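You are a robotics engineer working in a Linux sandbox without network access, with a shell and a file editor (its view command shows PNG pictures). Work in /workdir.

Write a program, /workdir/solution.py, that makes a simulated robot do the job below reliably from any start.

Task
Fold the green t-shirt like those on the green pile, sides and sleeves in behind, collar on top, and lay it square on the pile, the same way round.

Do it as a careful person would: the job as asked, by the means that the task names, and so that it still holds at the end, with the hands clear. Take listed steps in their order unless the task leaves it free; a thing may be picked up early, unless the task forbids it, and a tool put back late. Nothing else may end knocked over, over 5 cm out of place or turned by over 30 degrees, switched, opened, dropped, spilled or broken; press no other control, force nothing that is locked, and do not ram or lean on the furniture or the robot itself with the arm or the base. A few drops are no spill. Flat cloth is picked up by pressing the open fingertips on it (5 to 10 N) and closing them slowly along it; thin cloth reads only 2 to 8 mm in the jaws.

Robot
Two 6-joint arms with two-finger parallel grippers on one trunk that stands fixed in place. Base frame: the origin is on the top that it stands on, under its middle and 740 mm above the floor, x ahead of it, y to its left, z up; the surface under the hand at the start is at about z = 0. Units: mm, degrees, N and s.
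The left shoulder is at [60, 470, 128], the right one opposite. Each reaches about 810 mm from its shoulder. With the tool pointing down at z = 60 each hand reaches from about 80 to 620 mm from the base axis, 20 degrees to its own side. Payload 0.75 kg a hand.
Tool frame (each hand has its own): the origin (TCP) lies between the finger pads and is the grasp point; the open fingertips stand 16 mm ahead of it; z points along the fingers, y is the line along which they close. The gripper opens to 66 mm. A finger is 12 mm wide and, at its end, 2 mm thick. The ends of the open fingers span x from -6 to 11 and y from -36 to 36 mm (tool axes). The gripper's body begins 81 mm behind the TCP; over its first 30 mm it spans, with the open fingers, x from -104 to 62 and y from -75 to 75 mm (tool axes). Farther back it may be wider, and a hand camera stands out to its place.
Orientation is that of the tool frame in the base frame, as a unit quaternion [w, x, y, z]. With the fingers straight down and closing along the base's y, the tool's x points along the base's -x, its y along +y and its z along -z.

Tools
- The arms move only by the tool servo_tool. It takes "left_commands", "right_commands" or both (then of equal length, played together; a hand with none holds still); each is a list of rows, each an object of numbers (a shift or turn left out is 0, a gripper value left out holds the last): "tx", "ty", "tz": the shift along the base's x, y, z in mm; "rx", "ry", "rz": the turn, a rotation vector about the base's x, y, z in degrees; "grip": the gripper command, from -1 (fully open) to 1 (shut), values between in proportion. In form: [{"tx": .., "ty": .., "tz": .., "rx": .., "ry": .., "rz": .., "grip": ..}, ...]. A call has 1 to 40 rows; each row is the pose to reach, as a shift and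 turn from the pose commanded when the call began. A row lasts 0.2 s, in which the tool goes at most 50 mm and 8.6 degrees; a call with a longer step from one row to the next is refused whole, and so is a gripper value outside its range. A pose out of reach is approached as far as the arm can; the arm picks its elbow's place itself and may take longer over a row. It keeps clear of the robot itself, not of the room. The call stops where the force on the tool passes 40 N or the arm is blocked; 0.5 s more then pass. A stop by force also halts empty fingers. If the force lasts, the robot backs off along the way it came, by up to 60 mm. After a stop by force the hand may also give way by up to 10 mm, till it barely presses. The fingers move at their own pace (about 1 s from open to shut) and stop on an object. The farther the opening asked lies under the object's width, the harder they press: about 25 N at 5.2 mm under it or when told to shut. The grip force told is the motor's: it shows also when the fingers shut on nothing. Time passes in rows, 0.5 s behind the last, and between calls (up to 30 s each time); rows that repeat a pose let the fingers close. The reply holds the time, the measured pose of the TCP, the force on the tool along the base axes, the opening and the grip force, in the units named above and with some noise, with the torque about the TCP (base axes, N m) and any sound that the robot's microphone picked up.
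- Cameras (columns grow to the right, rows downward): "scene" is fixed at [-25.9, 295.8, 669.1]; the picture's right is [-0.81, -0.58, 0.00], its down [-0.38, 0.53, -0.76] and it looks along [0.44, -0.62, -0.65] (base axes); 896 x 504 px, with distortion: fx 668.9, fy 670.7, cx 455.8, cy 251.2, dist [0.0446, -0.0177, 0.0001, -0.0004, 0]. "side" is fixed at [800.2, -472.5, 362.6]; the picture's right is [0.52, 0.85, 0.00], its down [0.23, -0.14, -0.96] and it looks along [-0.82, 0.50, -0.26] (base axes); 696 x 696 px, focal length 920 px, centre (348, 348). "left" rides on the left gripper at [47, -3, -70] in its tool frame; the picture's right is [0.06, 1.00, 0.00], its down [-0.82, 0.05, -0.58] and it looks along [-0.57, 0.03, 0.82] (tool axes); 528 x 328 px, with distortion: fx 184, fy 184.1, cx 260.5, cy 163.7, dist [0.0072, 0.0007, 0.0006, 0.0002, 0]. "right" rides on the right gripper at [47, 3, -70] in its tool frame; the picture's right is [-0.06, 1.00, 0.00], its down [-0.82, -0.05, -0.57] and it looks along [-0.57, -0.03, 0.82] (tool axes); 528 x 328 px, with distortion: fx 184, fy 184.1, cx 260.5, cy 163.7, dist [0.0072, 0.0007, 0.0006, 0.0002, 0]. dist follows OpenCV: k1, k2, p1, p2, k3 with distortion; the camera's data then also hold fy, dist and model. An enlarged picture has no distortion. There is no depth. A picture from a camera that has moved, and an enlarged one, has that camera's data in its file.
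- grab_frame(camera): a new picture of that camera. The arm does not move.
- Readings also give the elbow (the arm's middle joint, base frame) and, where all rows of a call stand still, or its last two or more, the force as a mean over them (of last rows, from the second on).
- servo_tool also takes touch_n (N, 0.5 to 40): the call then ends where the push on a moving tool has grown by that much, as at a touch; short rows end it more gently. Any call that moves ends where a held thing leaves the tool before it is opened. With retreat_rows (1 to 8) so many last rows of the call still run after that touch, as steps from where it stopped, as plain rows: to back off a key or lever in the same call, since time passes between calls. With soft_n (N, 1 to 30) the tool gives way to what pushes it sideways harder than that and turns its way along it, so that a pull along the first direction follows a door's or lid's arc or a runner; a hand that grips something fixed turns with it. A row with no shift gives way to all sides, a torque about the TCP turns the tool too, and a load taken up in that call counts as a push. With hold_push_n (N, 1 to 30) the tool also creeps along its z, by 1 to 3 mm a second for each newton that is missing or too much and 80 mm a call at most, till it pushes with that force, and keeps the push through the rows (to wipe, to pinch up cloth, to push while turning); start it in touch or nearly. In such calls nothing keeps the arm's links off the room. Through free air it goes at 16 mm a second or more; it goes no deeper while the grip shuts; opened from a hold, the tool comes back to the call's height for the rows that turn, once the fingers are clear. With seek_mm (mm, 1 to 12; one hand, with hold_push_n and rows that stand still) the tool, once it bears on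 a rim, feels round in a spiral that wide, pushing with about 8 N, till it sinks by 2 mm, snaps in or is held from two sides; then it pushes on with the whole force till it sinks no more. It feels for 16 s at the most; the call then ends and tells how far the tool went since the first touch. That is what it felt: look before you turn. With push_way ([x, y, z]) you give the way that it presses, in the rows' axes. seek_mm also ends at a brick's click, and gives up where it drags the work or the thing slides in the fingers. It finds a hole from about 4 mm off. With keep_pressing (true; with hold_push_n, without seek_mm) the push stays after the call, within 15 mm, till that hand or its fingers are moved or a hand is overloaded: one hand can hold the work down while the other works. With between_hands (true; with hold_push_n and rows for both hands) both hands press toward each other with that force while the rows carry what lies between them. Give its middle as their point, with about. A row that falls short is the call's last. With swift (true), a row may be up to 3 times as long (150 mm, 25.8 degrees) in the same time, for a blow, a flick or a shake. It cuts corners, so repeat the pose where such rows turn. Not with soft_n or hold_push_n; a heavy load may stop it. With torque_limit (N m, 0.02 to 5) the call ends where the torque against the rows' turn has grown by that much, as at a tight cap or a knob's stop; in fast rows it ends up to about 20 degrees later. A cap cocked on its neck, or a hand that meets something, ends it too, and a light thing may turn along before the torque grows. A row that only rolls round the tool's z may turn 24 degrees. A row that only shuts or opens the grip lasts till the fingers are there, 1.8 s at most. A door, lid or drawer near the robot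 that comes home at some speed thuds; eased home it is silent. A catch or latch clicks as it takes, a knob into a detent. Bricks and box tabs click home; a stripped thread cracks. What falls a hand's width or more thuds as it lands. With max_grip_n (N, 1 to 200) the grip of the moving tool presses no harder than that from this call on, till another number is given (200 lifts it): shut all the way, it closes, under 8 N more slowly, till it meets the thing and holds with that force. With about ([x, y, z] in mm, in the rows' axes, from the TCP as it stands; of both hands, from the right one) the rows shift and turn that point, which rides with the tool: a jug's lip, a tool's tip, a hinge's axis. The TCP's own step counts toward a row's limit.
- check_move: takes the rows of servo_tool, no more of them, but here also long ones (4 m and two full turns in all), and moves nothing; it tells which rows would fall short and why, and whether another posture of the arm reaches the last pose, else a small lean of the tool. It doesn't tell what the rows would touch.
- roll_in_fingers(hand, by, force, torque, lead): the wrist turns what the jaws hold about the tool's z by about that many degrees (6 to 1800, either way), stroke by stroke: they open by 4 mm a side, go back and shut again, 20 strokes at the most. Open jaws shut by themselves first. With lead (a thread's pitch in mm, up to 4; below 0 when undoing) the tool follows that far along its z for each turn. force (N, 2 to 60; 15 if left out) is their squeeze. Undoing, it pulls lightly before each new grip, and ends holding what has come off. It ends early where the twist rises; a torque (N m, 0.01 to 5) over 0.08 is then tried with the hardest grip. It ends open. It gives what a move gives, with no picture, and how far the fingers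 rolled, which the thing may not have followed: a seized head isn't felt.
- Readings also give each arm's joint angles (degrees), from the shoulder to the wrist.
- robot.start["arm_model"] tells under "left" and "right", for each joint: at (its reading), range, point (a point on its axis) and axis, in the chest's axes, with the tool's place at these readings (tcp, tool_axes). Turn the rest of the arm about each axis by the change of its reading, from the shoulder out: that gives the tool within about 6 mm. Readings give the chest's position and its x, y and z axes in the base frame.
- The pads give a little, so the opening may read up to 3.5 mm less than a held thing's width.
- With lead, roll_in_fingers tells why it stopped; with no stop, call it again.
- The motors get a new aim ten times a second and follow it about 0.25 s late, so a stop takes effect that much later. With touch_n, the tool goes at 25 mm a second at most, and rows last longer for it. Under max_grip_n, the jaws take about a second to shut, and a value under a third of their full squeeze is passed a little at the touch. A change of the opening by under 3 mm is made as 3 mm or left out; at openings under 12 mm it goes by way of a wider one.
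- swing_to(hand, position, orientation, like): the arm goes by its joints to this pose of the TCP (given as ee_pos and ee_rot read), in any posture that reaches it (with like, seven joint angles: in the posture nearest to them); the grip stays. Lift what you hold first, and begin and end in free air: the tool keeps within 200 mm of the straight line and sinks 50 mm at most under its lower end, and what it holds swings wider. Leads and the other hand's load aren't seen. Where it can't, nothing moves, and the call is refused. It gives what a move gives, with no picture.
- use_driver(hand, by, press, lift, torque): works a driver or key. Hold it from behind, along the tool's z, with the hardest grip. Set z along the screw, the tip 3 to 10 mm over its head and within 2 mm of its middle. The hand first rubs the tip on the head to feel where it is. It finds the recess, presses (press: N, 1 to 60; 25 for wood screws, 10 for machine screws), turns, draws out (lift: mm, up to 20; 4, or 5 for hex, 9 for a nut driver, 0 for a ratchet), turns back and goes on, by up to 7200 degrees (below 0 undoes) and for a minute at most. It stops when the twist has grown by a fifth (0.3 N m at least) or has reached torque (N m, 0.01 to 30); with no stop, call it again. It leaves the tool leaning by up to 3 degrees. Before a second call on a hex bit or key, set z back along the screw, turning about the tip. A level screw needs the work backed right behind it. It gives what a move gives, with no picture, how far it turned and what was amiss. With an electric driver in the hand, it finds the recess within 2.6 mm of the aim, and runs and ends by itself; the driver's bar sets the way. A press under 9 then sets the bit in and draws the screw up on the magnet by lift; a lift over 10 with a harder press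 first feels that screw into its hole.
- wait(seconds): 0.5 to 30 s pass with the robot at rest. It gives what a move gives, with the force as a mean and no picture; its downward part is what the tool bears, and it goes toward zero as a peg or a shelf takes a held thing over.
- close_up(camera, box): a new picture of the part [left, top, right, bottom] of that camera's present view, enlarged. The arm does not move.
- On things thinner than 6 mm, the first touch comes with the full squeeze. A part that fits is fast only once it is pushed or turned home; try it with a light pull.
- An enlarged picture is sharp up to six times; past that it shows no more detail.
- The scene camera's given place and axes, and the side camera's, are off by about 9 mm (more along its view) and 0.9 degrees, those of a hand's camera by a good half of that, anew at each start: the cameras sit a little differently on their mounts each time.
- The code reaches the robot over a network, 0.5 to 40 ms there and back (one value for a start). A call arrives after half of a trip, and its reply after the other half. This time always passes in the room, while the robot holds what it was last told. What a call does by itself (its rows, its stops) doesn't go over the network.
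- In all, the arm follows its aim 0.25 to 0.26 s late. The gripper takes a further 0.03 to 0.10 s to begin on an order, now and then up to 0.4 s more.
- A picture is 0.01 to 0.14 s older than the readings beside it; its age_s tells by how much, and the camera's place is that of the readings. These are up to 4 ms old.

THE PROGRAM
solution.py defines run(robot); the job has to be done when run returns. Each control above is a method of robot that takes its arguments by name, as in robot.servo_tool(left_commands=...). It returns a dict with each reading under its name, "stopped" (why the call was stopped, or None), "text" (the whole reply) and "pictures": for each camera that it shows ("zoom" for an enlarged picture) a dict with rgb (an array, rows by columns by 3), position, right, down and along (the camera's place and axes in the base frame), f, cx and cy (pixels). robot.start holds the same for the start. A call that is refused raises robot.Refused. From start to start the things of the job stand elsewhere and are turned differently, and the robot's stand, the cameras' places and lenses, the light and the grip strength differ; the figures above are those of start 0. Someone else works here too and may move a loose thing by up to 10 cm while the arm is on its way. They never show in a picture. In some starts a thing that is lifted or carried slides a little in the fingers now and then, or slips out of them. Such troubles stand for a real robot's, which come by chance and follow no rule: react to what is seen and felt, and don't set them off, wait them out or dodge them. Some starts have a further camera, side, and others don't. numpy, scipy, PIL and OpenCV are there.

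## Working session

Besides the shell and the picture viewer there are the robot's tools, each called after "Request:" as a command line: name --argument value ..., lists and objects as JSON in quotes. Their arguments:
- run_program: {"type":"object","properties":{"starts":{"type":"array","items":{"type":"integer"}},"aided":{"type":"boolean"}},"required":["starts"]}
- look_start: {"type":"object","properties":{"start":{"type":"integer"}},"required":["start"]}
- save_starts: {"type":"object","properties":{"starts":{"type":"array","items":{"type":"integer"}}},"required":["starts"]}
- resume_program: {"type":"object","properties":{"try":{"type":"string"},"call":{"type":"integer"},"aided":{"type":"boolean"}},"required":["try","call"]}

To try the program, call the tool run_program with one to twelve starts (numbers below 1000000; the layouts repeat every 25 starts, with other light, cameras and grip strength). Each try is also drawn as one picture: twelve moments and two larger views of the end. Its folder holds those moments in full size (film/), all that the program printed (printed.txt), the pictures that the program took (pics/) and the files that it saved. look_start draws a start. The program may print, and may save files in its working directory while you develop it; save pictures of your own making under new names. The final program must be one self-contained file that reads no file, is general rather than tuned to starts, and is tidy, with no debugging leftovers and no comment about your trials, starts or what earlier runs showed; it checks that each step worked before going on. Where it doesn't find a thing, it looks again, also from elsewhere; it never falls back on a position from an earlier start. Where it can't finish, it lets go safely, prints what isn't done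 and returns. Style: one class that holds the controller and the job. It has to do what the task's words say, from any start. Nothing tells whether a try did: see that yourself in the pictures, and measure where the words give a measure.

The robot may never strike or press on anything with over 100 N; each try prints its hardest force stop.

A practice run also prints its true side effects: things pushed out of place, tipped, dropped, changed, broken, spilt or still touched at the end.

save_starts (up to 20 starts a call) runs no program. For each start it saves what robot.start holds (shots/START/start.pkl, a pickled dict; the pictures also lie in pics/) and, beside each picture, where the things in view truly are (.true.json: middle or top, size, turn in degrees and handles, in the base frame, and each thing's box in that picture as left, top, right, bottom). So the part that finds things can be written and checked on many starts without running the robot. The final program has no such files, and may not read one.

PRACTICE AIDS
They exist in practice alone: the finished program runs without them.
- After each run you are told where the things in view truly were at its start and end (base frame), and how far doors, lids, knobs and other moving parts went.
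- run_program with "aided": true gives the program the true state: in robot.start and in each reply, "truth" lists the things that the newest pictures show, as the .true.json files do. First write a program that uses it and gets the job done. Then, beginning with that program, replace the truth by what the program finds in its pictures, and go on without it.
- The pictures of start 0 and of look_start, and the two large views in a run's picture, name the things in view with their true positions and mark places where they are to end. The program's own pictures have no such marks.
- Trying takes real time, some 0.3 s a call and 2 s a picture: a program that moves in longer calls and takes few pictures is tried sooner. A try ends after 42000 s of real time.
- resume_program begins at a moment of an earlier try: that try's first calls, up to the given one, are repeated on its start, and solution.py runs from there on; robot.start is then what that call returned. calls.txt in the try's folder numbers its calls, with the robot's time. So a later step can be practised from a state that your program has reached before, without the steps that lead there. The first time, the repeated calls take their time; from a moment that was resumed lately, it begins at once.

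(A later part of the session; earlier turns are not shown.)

Request:
run_program --starts '[0,1,2,3,4,5,6,7,8]' --aided true

```text
start 0: the program ran to its end; ended at 155 s after 92 calls; force stops 0; side effects: sports pile was pushed out of place; picture: runs/013_start0/film.png
truly, at the start (base frame, mm): green t-shirt middle [279.0, -100.0, 2.0], its own corners (two of the hem, then the upper outer ends) [[510.0, 67.0, 2.0], [511.0, -266.0, 2.0], [164.0, -352.0, 3.0], [164.0, 153.0, 3.0]], the middle of its top edge [76.0, -100.0, 2.0], 100% lying open; folded green t-shirt middle [387.0, 282.0, 31.0], turned 80.0 degrees; folded green t-shirt middle [391.0, 295.0, 10.0], turned 77.0 degrees
truly, at the end (base frame, mm): green t-shirt middle [402.0, 53.0, 49.0], its own corners (two of the hem, then the upper outer ends) [[282.0, 53.0, 62.0], [285.0, 195.0, 57.0], [442.0, -26.0, 23.0], [411.0, 13.0, 55.0]], the middle of its top edge [444.0, 24.0, 8.0], 30% lying open; folded green t-shirt middle [350.0, 115.0, 31.0], turned 88.0 degrees; folded green t-shirt middle [351.0, 123.0, 10.0], turned 85.0 degrees

start 1: the program ran to its end; ended at 153 s after 92 calls; force stops 0; side effects: sports pile was pushed out of place; picture: runs/013_start1/film.png
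truly, at the start (base frame, mm): green t-shirt middle [279.0, -100.0, 2.0], its own corners (two of the hem, then the upper outer ends) [[510.0, 67.0, 2.0], [511.0, -266.0, 2.0], [164.0, -352.0, 3.0], [164.0, 153.0, 3.0]], the middle of its top edge [76.0, -100.0, 2.0], 100% lying open; folded green t-shirt middle [374.0, 284.0, 31.0], turned 107.0 degrees; folded green t-shirt middle [372.0, 287.0, 10.0], turned 104.0 degrees
truly, at the end (base frame, mm): green t-shirt middle [417.0, 136.0, 53.0], its own corners (two of the hem, then the upper outer ends) [[323.0, 70.0, 66.0], [274.0, 167.0, 66.0], [364.0, 93.0, 49.0], [451.0, 30.0, 30.0]], the middle of its top edge [417.0, 206.0, 91.0], 32% lying open; folded green t-shirt middle [370.0, 126.0, 31.0], turned 93.0 degrees; folded green t-shirt middle [370.0, 130.0, 10.0], turned 95.0 degrees

start 2: the program ran to its end; ended at 152 s after 92 calls; force stops 0; side effects: sports pile was pushed out of place; picture: runs/013_start2/film.png
truly, at the start (base frame, mm): green t-shirt middle [279.0, -100.0, 2.0], its own corners (two of the hem, then the upper outer ends) [[510.0, 67.0, 2.0], [510.0, -266.0, 2.0], [164.0, -352.0, 3.0], [164.0, 152.0, 3.0]], the middle of its top edge [76.0, -100.0, 2.0], 100% lying open; folded green t-shirt middle [247.0, 269.0, 31.0], turned 85.0 degrees; folded green t-shirt middle [249.0, 282.0, 10.0], turned 83.0 degrees
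truly, at the end (base frame, mm): green t-shirt middle [324.0, 62.0, 32.0], its own corners (two of the hem, then the upper outer ends) [[163.0, 46.0, 59.0], [180.0, 193.0, 59.0], [364.0, -13.0, 14.0], [395.0, 32.0, 18.0]], the middle of its top edge [440.0, -51.0, 2.0], 48% lying open; folded green t-shirt middle [247.0, 120.0, 31.0], turned 91.0 degrees; folded green t-shirt middle [248.0, 126.0, 10.0], turned 88.0 degrees

start 3: the program ran to its end; ended at 153 s after 92 calls; force stops 0; side effects: sports pile was pushed out of place; picture: runs/013_start3/film.png
truly, at the start (base frame, mm): green t-shirt middle [279.0, -100.0, 2.0], its own corners (two of the hem, then the upper outer ends) [[510.0, 67.0, 2.0], [511.0, -266.0, 2.0], [164.0, -352.0, 3.0], [164.0, 153.0, 3.0]], the middle of its top edge [76.0, -100.0, 2.0], 100% lying open; folded green t-shirt middle [350.0, 247.0, 31.0], turned 94.0 degrees; folded green t-shirt middle [348.0, 253.0, 10.0], turned 92.0 degrees
truly, at the end (base frame, mm): green t-shirt middle [397.0, 149.0, 53.0], its own corners (two of the hem, then the upper outer ends) [[277.0, 48.0, 65.0], [246.0, 169.0, 57.0], [354.0, 88.0, 48.0], [415.0, 157.0, 97.0]], the middle of its top edge [399.0, 233.0, 38.0], 34% lying open; folded green t-shirt middle [344.0, 123.0, 31.0], turned 93.0 degrees; folded green t-shirt middle [342.0, 127.0, 10.0], turned 92.0 degrees

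start 4: the program ran to its end; ended at 153 s after 92 calls; force stops 0; side effects: sports pile was pushed out of place; picture: runs/013_start4/film.png
truly, at the start (base frame, mm): green t-shirt middle [279.0, -100.0, 2.0], its own corners (two of the hem, then the upper outer ends) [[510.0, 67.0, 2.0], [510.0, -266.0, 2.0], [164.0, -352.0, 3.0], [164.0, 152.0, 3.0]], the middle of its top edge [76.0, -100.0, 2.0], 100% lying open; folded green t-shirt middle [359.0, 368.0, 31.0], turned 90.0 degrees; folded green t-shirt middle [360.0, 377.0, 10.0], turned 88.0 degrees
truly, at the end (base frame, mm): green t-shirt middle [376.0, 117.0, 53.0], its own corners (two of the hem, then the upper outer ends) [[258.0, 82.0, 61.0], [254.0, 177.0, 60.0], [345.0, 78.0, 51.0], [390.0, 117.0, 51.0]], the middle of its top edge [292.0, 104.0, 47.0], 28% lying open; folded green t-shirt middle [338.0, 119.0, 31.0], turned 91.0 degrees; folded green t-shirt middle [338.0, 124.0, 10.0], turned 89.0 degrees

start 5: the program ran to its end; ended at 153 s after 92 calls; force stops 0; side effects: sports pile was pushed out of place; picture: runs/013_start5/film.png
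truly, at the start (base frame, mm): green t-shirt middle [279.0, -100.0, 2.0], its own corners (two of the hem, then the upper outer ends) [[510.0, 67.0, 2.0], [510.0, -266.0, 2.0], [164.0, -352.0, 3.0], [164.0, 152.0, 3.0]], the middle of its top edge [76.0, -100.0, 2.0], 100% lying open; folded green t-shirt middle [359.0, 378.0, 31.0], turned 93.0 degrees; folded green t-shirt middle [358.0, 385.0, 10.0], turned 91.0 degrees
truly, at the end (base frame, mm): green t-shirt middle [420.0, 70.0, 44.0], its own corners (two of the hem, then the upper outer ends) [[323.0, 64.0, 48.0], [265.0, 170.0, 73.0], [463.0, -6.0, 24.0], [459.0, 29.0, 36.0]], the middle of its top edge [469.0, -41.0, 2.0], 31% lying open; folded green t-shirt middle [362.0, 136.0, 31.0], turned 112.0 degrees; folded green t-shirt middle [360.0, 129.0, 10.0], turned 102.0 degrees

start 6: the program ran to its end; ended at 152 s after 92 calls; force stops 0; side effects: sports pile was pushed out of place; picture: runs/013_start6/film.png
truly, at the start (base frame, mm): green t-shirt middle [279.0, -100.0, 2.0], its own corners (two of the hem, then the upper outer ends) [[510.0, 67.0, 2.0], [511.0, -266.0, 2.0], [164.0, -352.0, 3.0], [164.0, 153.0, 3.0]], the middle of its top edge [76.0, -100.0, 2.0], 100% lying open; folded green t-shirt middle [317.0, 309.0, 31.0], turned 115.0 degrees; folded green t-shirt middle [315.0, 319.0, 10.0], turned 113.0 degrees
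truly, at the end (base frame, mm): green t-shirt middle [388.0, 145.0, 54.0], its own corners (two of the hem, then the upper outer ends) [[302.0, 67.0, 77.0], [250.0, 177.0, 61.0], [353.0, 102.0, 46.0], [490.0, 42.0, 1.0]], the middle of its top edge [397.0, 234.0, 80.0], 33% lying open; folded green t-shirt middle [350.0, 129.0, 31.0], turned 100.0 degrees; folded green t-shirt middle [349.0, 130.0, 10.0], turned 99.0 degrees

start 7: the program ran to its end; ended at 154 s after 92 calls; force stops 0; side effects: sports pile was pushed out of place; picture: runs/013_start7/film.png
truly, at the start (base frame, mm): green t-shirt middle [279.0, -100.0, 2.0], its own corners (two of the hem, then the upper outer ends) [[510.0, 67.0, 2.0], [510.0, -266.0, 2.0], [164.0, -352.0, 3.0], [164.0, 152.0, 3.0]], the middle of its top edge [76.0, -100.0, 2.0], 100% lying open; folded green t-shirt middle [357.0, 386.0, 31.0], turned 81.0 degrees; folded green t-shirt middle [360.0, 399.0, 10.0], turned 79.0 degrees
truly, at the end (base frame, mm): green t-shirt middle [378.0, 141.0, 49.0], its own corners (two of the hem, then the upper outer ends) [[257.0, 69.0, 73.0], [237.0, 168.0, 62.0], [385.0, 172.0, 95.0], [491.0, 99.0, 18.0]], the middle of its top edge [385.0, 245.0, 54.0], 35% lying open; folded green t-shirt middle [314.0, 120.0, 31.0], turned 89.0 degrees; folded green t-shirt middle [314.0, 127.0, 10.0], turned 87.0 degrees

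start 8: the program ran to its end; ended at 152 s after 92 calls; force stops 0; side effects: sports pile was pushed out of place; picture: runs/013_start8/film.png
truly, at the start (base frame, mm): green t-shirt middle [279.0, -100.0, 2.0], its own corners (two of the hem, then the upper outer ends) [[510.0, 67.0, 2.0], [510.0, -266.0, 2.0], [164.0, -352.0, 3.0], [164.0, 152.0, 3.0]], the middle of its top edge [76.0, -100.0, 2.0], 100% lying open; folded green t-shirt middle [349.0, 352.0, 31.0], turned 113.0 degrees; folded green t-shirt middle [346.0, 361.0, 10.0], turned 111.0 degrees
truly, at the end (base frame, mm): green t-shirt middle [458.0, 84.0, 38.0], its own corners (two of the hem, then the upper outer ends) [[361.0, 71.0, 58.0], [303.0, 135.0, 57.0], [506.0, 15.0, 4.0], [466.0, 28.0, 17.0]], the middle of its top edge [509.0, -6.0, 2.0], 32% lying open; folded green t-shirt middle [399.0, 140.0, 31.0], turned 119.0 degrees; folded green t-shirt middle [395.0, 147.0, 10.0], turned 115.0 degrees
```

```bash
cd /workdir; ls; ls runs | tail -15; ls runs/013_start4; wc -l src/*.py exp/*.py; cat src/core.py
```

```text
exp
pics
runs
shots
solution.py
src
start0
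tools
view
012_start3
012_start4
012_start5
012_start6
012_start7
012_start8
013_start0
013_start1
013_start2
013_start3
013_start4
013_start5
013_start6
013_start7
013_start8
calls.txt
film
film.png
log.txt
pics
printed.txt
solution.py
v01_L_top.jpg
v02_L_side.jpg
v03_R_top.jpg
v04_R_side.jpg
v05_H_top.jpg
v06_H_side.jpg
v07_S_top.jpg
v08_S_side.jpg
v09_open_zoom.jpg
v10_open_zoom.jpg
v11_hang_side.jpg
v12_hang_scene.jpg
v13_laid_side.jpg
v14_laid_scene.jpg
v15_end_top.jpg
v16_end_left.jpg
v17_end_scene.jpg
v18_end_side.jpg
  323 src/core.py
  148 src/dev.py
   20 exp/e1.py
   45 exp/e10.py
   15 exp/e2.py
   14 exp/e3.py
   31 exp/e4.py
   21 exp/e5.py
   31 exp/e6.py
   33 exp/e7.py
   15 exp/e8.py
   63 exp/e9.py
   64 exp/lib.py
  823 total
import cv2
import numpy as np
from scipy.ndimage import map_coordinates
from scipy.spatial.transform import Rotation

HANDS = ("left", "right")
UP = np.array([0.0, 0.0, 1.0])
TIP = 16.0            # fingertips ahead of the TCP
OPENING = 66.0
CLOTH_Z = 2.5         # height at which the border of flat cloth is seen

# Half the outline of a t-shirt, (along from its middle toward the hem, across), as a first guess for the fit:
# neck line, shoulder, the cuff's two ends, armpit, hem corner.
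TEE = np.array([[-209, 0], [-212, 25], [-218, 42], [-226, 52], [-212, 70], [-187, 135], [-157, 195],
                [-115, 263], [-21, 204], [-38, 166], [226, 166]], float)
NECK, CUFF_TOP, CUFF_LOW, ARMPIT, HEM = 3, 7, 8, 9, 10

# Expected size of an arm's errors: six joint zeros, then the turn and shift of its camera on the mount.
ARM_SPREAD = np.r_[np.radians([1.5, 1.5, 1.5, 2.5, 2.0, 2.5]), np.radians([0.5] * 3), [3.0] * 3]


class ShirtFolder:
    class Failed(Exception):
        """A step could not be done."""

    def __init__(self, robot):
        self.robot = robot
        self.state = robot.start
        self.links, self.mount, self.errors, self.aim, self.yaw = {}, {}, {}, {}, {}
        for hand in HANDS:
            model = robot.start["arm_model"][hand]
            points = np.array(model["point"] + [model["tcp"]], float) + robot.start["chest position"]
            shoulder, elbow, wrist, tcp = points[[1, 3, 5, 7]]
            self.links[hand] = shoulder, *np.linalg.norm([elbow - shoulder, wrist - elbow, tcp - wrist], axis=1)
            self.aim[hand] = self.reading(hand)
            self.mount[hand] = np.linalg.inv(self.aim[hand]) @ self.given_pose(robot.start["pictures"][hand])
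            self.errors[hand] = np.zeros(12)
            self.yaw[hand] = 0.0

    # ------------------------------------------------------------------ geometry

    @staticmethod
    def frame(rotation, position):
        pose = np.eye(4)
        pose[:3, :3], pose[:3, 3] = rotation, position
        return pose

    @staticmethod
    def turn(vector):
        return cv2.Rodrigues(np.asarray(vector, float))[0]

    @staticmethod
    def way(degrees):
        return np.array([np.cos(np.radians(degrees)), np.sin(np.radians(degrees))])

    @staticmethod
    def heading(vector):
        return np.degrees(np.arctan2(vector[1], vector[0]))

    def pose_of(self, place):
        """A place is (x, y, z of the fingertips, yaw, lean of the tips toward x, toward y)."""
        rotation = (self.turn(np.radians([place[5], -place[4], 0])) @ self.turn(UP * np.radians(place[3]))
                    @ np.diag([-1.0, 1.0, -1.0]))
        return self.frame(rotation, place[:3] - TIP * rotation[:, 2])

    def place_of(self, pose, near_yaw):
        fingers = pose[:3, 2]
        lean = fingers[:2] / max(np.hypot(*fingers[:2]), 1e-9) * np.degrees(np.arccos(np.clip(-fingers[2], -1, 1)))
        yaw = self.heading(self.turn(np.radians([-lean[1], lean[0], 0])) @ -pose[:3, 0])
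        return np.r_[pose[:3, 3] + TIP * fingers, near_yaw + (yaw - near_yaw + 180) % 360 - 180, lean]

    def joints(self, hand, pose):
        """The six joint axes, and a point on each, with the tool at this pose."""
        shoulder, upper, fore, tool = self.links[hand]
        wrist = pose[:3, 3] - tool * pose[:3, 2]
        span = np.linalg.norm(wrist - shoulder)
        out = (wrist - shoulder) / span
        pitch = np.array([-out[1], out[0], 0]) / np.hypot(*out[:2])
        along = (upper ** 2 - fore ** 2 + span ** 2) / (2 * span)
        elbow = shoulder + out * along + np.cross(out, pitch) * np.sqrt(max(upper ** 2 - along ** 2, 0))
        forearm = (wrist - elbow) / np.linalg.norm(wrist - elbow)
        bend = np.cross(forearm, pose[:3, 2])
        axes = UP, pitch, pitch, forearm, bend / np.linalg.norm(bend), pose[:3, 2]
        return axes, (shoulder, shoulder, elbow, wrist, wrist, wrist)

    def true_pose(self, hand, pose, errors=None, joints=None):
        """Where the tool is when the motors read this pose."""
        errors = self.errors[hand] if errors is None else errors
        change = np.eye(4)
        for axis, point, angle in zip(*(joints or self.joints(hand, pose)), errors):
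            rotation = self.turn(axis * angle)
            change = change @ self.frame(rotation, point - rotation @ point)
        return change @ pose

    def motor_pose(self, hand, place):
        """What the motors must read for the fingertips to be at this place."""
        wanted = pose = self.pose_of(place)
        for _ in range(3):
            pose = pose @ np.linalg.inv(self.true_pose(hand, pose)) @ wanted
        return pose

    def reading(self, hand):
        w, x, y, z = self.state[hand + "_ee_rot"]
        return self.frame(Rotation.from_quat([x, y, z, w]).as_matrix(), self.state[hand + "_ee_pos"])

    def where(self, hand):
        return self.place_of(self.true_pose(hand, self.reading(hand)), self.yaw[hand])

    def spare_reach(self, hand, place):
        shoulder, upper, fore, tool = self.links[hand]
        pose = self.motor_pose(hand, place)
        return upper + fore - np.linalg.norm(pose[:3, 3] - tool * pose[:3, 2] - shoulder)

    # ------------------------------------------------------------------ motion

    def rows_through(self, starts, legs, speed):
        """Places row by row for hands that go through their waypoints in step."""
        rows = {hand: [] for hand in legs}
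        last = dict(starts)
        for index in range(max(map(len, legs.values()))):
            goals = {hand: np.asarray(way[min(index, len(way) - 1)], float) for hand, way in legs.items()}
            steps = [goals[hand] - last[hand] for hand in legs]
            count = max(1, *(int(np.ceil(max(np.linalg.norm(s[:3]) / speed, np.linalg.norm(s[3:]) / 7.8)))
                             for s in steps))
            for hand, step in zip(legs, steps):
                rows[hand] += [last[hand] + step * (k + 1) / count for k in range(count)]
            last = goals
        return rows

    def play(self, rows, grips=None, **options):
        """Send rows of places, with openings in mm, as shifts from the pose last aimed at."""
        for first in range(0, len(next(iter(rows.values()))), 40):
            commands = {}
            for hand, places in rows.items():
                base, commands[hand + "_commands"] = self.aim[hand], []
                for index, place in enumerate(places[first:first + 40], first):
                    pose = self.motor_pose(hand, place)
                    twist = Rotation.from_matrix(pose[:3, :3] @ base[:3, :3].T).as_rotvec(degrees=True)
                    row = dict(zip(("tx", "ty", "tz", "rx", "ry", "rz"),
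                                   map(float, (*(pose[:3, 3] - base[:3, 3]), *twist))))
                    if grips and hand in grips:
                        opening = np.broadcast_to(grips[hand], len(places))[index]
                        row["grip"] = float(np.clip(1 - 2 * opening / OPENING, -1, 1))
                    commands[hand + "_commands"].append(row)
                self.aim[hand], self.yaw[hand] = pose, place[3]
            self.state = self.robot.servo_tool(**commands, **options)
            if self.state["stopped"]:
                for hand in rows:
                    self.aim[hand] = self.reading(hand)
                return False
        return True

    def move(self, legs, speed=44.0, grips=None, free=True, **options):
        """Go through waypoints. A free hand starts from where it is, which takes out what it lagged behind."""
        starts = {}
        for hand in legs:
            if free:
                self.aim[hand] = self.reading(hand)
            starts[hand] = self.place_of(self.true_pose(hand, self.aim[hand]), self.yaw[hand])
        return self.play(self.rows_through(starts, legs, speed), grips, **options)

    # ------------------------------------------------------------------ pictures

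    def given_pose(self, picture):
        left, _, right = np.linalg.svd(np.array([picture["right"], picture["down"], picture["along"]], float).T)
        return self.frame(left @ right, picture["position"])

    def look(self, hand):
        picture = self.robot.grab_frame(camera=hand)["pictures"][hand]
        return self.view_of(hand, picture)

    def view_of(self, hand, picture):
        view = dict(picture, hand=hand, tool=self.given_pose(picture) @ np.linalg.inv(self.mount[hand]))
        view["joints"] = self.joints(hand, view["tool"])
        view["lens"] = (np.array([[picture["f"], 0, picture["cx"]], [0, picture.get("fy", picture["f"]), picture["cy"]],
                                  [0, 0, 1.0]]), np.array(picture.get("dist", np.zeros(5)), float))
        return view

    def camera_pose(self, view, errors=None):
        hand = view["hand"]
        errors = self.errors[hand] if errors is None else errors
        return (self.true_pose(hand, view["tool"], errors, view["joints"]) @ self.mount[hand]
                @ self.frame(self.turn(errors[6:9]), errors[9:]))

    @staticmethod
    def rays(view, pixels):
        flat = cv2.undistortPoints(np.asarray(pixels, float).reshape(-1, 1, 2), *view["lens"]).reshape(-1, 2)
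        return np.c_[flat, np.ones(len(flat))]

    @staticmethod
    def on_level(camera, rays, height):
        ways = rays @ camera[:3, :3].T
        return camera[:2, 3] + ways[:, :2] * ((height - camera[2, 3]) / np.minimum(ways[:, 2], -0.02))[:, None]

    def pixels_of(self, view, points):
        camera = self.camera_pose(view)
        local = (points - camera[:3, 3]) @ camera[:3, :3]
        x, y = (local[..., k] / np.maximum(local[..., 2], 1.0) for k in (0, 1))
        matrix, (k1, k2, p1, p2, _) = view["lens"]
        square = np.minimum(x * x + y * y, 5.0)
        scale = 1 + k1 * square + k2 * square ** 2
        x, y = (x * scale + 2 * p1 * x * y + p2 * (square + 2 * x * x),
                y * scale + 2 * p2 * x * y + p1 * (square + 2 * y * y))
        return (matrix[0, 0] * x + matrix[0, 2]).astype(np.float32), (matrix[1, 1] * y + matrix[1, 2]).astype(np.float32)

    @staticmethod
    def is_green(rgb):
        smooth = cv2.GaussianBlur(rgb.astype(np.float32), (0, 0), 0.7)
        return (smooth[..., 1] - smooth[..., ::2].max(axis=2)) / (smooth[..., 1] + 12) > 0.16

    def border(self, view):
        """Rays to the border between green cloth and the light top, and to points just outside it."""
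        green = self.is_green(view["rgb"]).astype(np.uint8)
        contours = [c[:, 0] for c in cv2.findContours(green, cv2.RETR_EXTERNAL, cv2.CHAIN_APPROX_NONE)[0]
                    if cv2.contourArea(c) > 200]
        if not contours:
            return np.zeros((0, 3)), np.zeros((0, 3))
        points = np.vstack(contours)[::3]
        points = points[(points > 4).all(axis=1) & (points < np.array(green.shape[::-1]) - 5).all(axis=1)]
        slope = np.dstack(np.gradient(cv2.GaussianBlur(green.astype(np.float32), (0, 0), 1.5))[::-1])
        outward = -slope[points[:, 1], points[:, 0]]
        outward /= np.linalg.norm(outward, axis=1, keepdims=True) + 1e-9
        offsets = np.arange(-3, 4.01, 0.5)
        samples = points[:, None] + outward[:, None] * offsets[:, None]
        profile = map_coordinates(view["rgb"][..., ::2].sum(axis=2, dtype=float), samples.T[::-1], order=1).T
        dark, light = profile[:, :2].mean(axis=1), profile[:, -2:].mean(axis=1)
        share = np.clip((light[:, None] - profile) / (light - dark + 1e-6)[:, None], 0, 1)
        points = points + outward * (offsets[0] - 0.25 + 0.5 * share.sum(axis=1))[:, None]
        clear = (light > dark + 60) & (light > 140)
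        if not clear.any():
            return np.zeros((0, 3)), np.zeros((0, 3))
        return self.rays(view, points[clear]), self.rays(view, (points + outward[:, ::-1] * [-1, 1])[clear])

    def plan_view(self, view, grid, height):
        """The picture redrawn on a grid of table points, and for each: 1 cloth, -1 bare, 0 hidden."""
        columns, rows = self.pixels_of(view, np.dstack([grid, np.full(grid.shape[:2], height)]))
        light = cv2.erode(cv2.blur(view["rgb"], (3, 3)).min(axis=2), np.ones((2, 2))) > 62
        kind = np.where(self.is_green(view["rgb"]), 1.0, -1.0 * light).astype(np.float32)
        return cv2.remap(view["rgb"], columns, rows, cv2.INTER_LINEAR), cv2.remap(kind, columns, rows, cv2.INTER_LINEAR)

    def grid(self, middle, heading, half_length, half_width, step):
        """Table points in rows along the heading and columns to its left."""
        along, across = np.meshgrid(np.arange(-half_length, half_length + 0.1, step),
                                    np.arange(-half_width, half_width + 0.1, step), indexing="ij")
        return middle + along[..., None] * self.way(heading) + across[..., None] * self.way(heading + 90)

    # ------------------------------------------------------------------ the open shirt and the arms' errors

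    def outline(self, shirt):
        """A shirt is (x, y, heading from neck to hem, its half outline); this gives its corners, anticlockwise."""
        half = shirt[3:].reshape(-1, 2)
        whole = np.vstack([half[:0:-1], half * [1, -1]])
        return shirt[:2] + whole @ np.array([self.way(shirt[2]), self.way(shirt[2] + 90)])

    def match_shirt(self, view):
        """The rough place of the open shirt in one picture, or None."""
        step, reach = 6.0, 372.0
        grid = self.grid(np.array([300.0, 0.0]), 0, 600, 840, step)
        kind = self.plan_view(view, grid, CLOTH_Z)[1]
        best = 0.35, None
        for heading in range(-180, 180, 5):
            corners = np.int32((self.outline(np.r_[0, 0, heading, TEE.ravel()])[:, ::-1] + reach) / step + 0.5)
            inside = cv2.fillPoly(np.zeros((int(2 * reach / step) + 1,) * 2, np.float32), [corners], 1.0)
            score = cv2.matchTemplate(kind, 2 * inside - cv2.dilate(inside, np.ones((9, 9))), cv2.TM_CCORR)
            row, column = np.unravel_index(score.argmax(), score.shape)
            if score.max() / inside.sum() > best[0]:
                best = score.max() / inside.sum(), np.r_[grid[row, column] + reach, heading, TEE.ravel()]
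        return best[1]

    def nearest_sides(self, view, errors, corners):
        """For each border point of a view: the side of the outline that it faces alike, and how far off it is."""
        camera = self.camera_pose(view, errors)
        points, ahead = (self.on_level(camera, rays, CLOTH_Z) for rays in view["border"])
        tangents = (points - ahead) / np.linalg.norm(ahead - points, axis=1, keepdims=True)
        sides = np.roll(corners, -1, axis=0) - corners
        lengths = np.linalg.norm(sides, axis=1)
        offsets = points[:, None] - corners
        share = np.clip((offsets * sides).sum(axis=2) / lengths ** 2, 0, 1)
        gaps = np.linalg.norm(offsets - share[..., None] * sides, axis=2)
        gaps[tangents @ (sides / lengths[:, None]).T < 0.75] = 1e3
        pixel = np.linalg.norm(np.c_[points - camera[:2, 3], np.full(len(points), camera[2, 3])], axis=1) / view["f"]
        return gaps.argmin(axis=1), gaps.min(axis=1), pixel

    def adjust(self, views, shirt, gates, fit_arms=True):
        """Fit the shirt's outline and both arms' errors to the borders in all views."""
        guess = np.r_[shirt[:3], TEE.ravel(), np.zeros(24)]
        shape_spread = np.full(TEE.shape, 8.0)
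        shape_spread[0, 1] = 0.01
        spread = np.r_[200, 200, 30, shape_spread.ravel(), ARM_SPREAD, ARM_SPREAD]
        values = np.r_[shirt, self.errors["left"], self.errors["right"]]
        own = {"left": slice(len(shirt), len(shirt) + 12), "right": slice(len(shirt) + 12, None)}
        free = np.arange(len(values) if fit_arms else 3)
        for gate in gates:
            normal, pull = np.diag(spread ** -2.0), (guess - values) / spread ** 2
            nudges = np.diag(spread * 1e-4)
            outlines = [self.outline((values + nudge)[:len(shirt)]) for nudge in nudges[:len(shirt)]]
            corners = self.outline(values[:len(shirt)])
            for view in views:
                part = own[view["hand"]]
                side, gap, pixel = self.nearest_sides(view, values[part], corners)
                near = gap < gate
                view["fit"] = np.mean(gap < 3) if len(gap) else 0.0, int(np.sum(gap < 3))
                side, pixel, rays = side[near], pixel[near], view["border"][0][near]

                def misfit(corners, points):
                    run, off = (np.roll(corners, -1, axis=0) - corners)[side], points - corners[side]
                    return (run[:, 0] * off[:, 1] - run[:, 1] * off[:, 0]) / np.linalg.norm(run, axis=1)

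                points = self.on_level(self.camera_pose(view, values[part]), rays, CLOTH_Z)
                now = misfit(corners, points)
                slopes = np.zeros((len(now), len(values)))
                for k, other in enumerate(outlines):
                    slopes[:, k] = (misfit(other, points) - now) / nudges[k, k]
                for k in range(len(values))[part]:
                    camera = self.camera_pose(view, (values + nudges[k])[part])
                    slopes[:, k] = (misfit(corners, self.on_level(camera, rays, CLOTH_Z)) - now) / nudges[k, k]
                weight = 1 / (9 * (1 + (0.5 * pixel) ** 2 + (gate / 6) ** 2) * (1 + (3 * now / gate) ** 2))
                normal += slopes.T * weight @ slopes
                pull -= slopes.T @ (weight * now)
            values[free] += np.linalg.solve(normal[np.ix_(free, free)], pull[free])
        for hand in HANDS:
            self.errors[hand] = values[own[hand]]
        return values[:len(shirt)]
```

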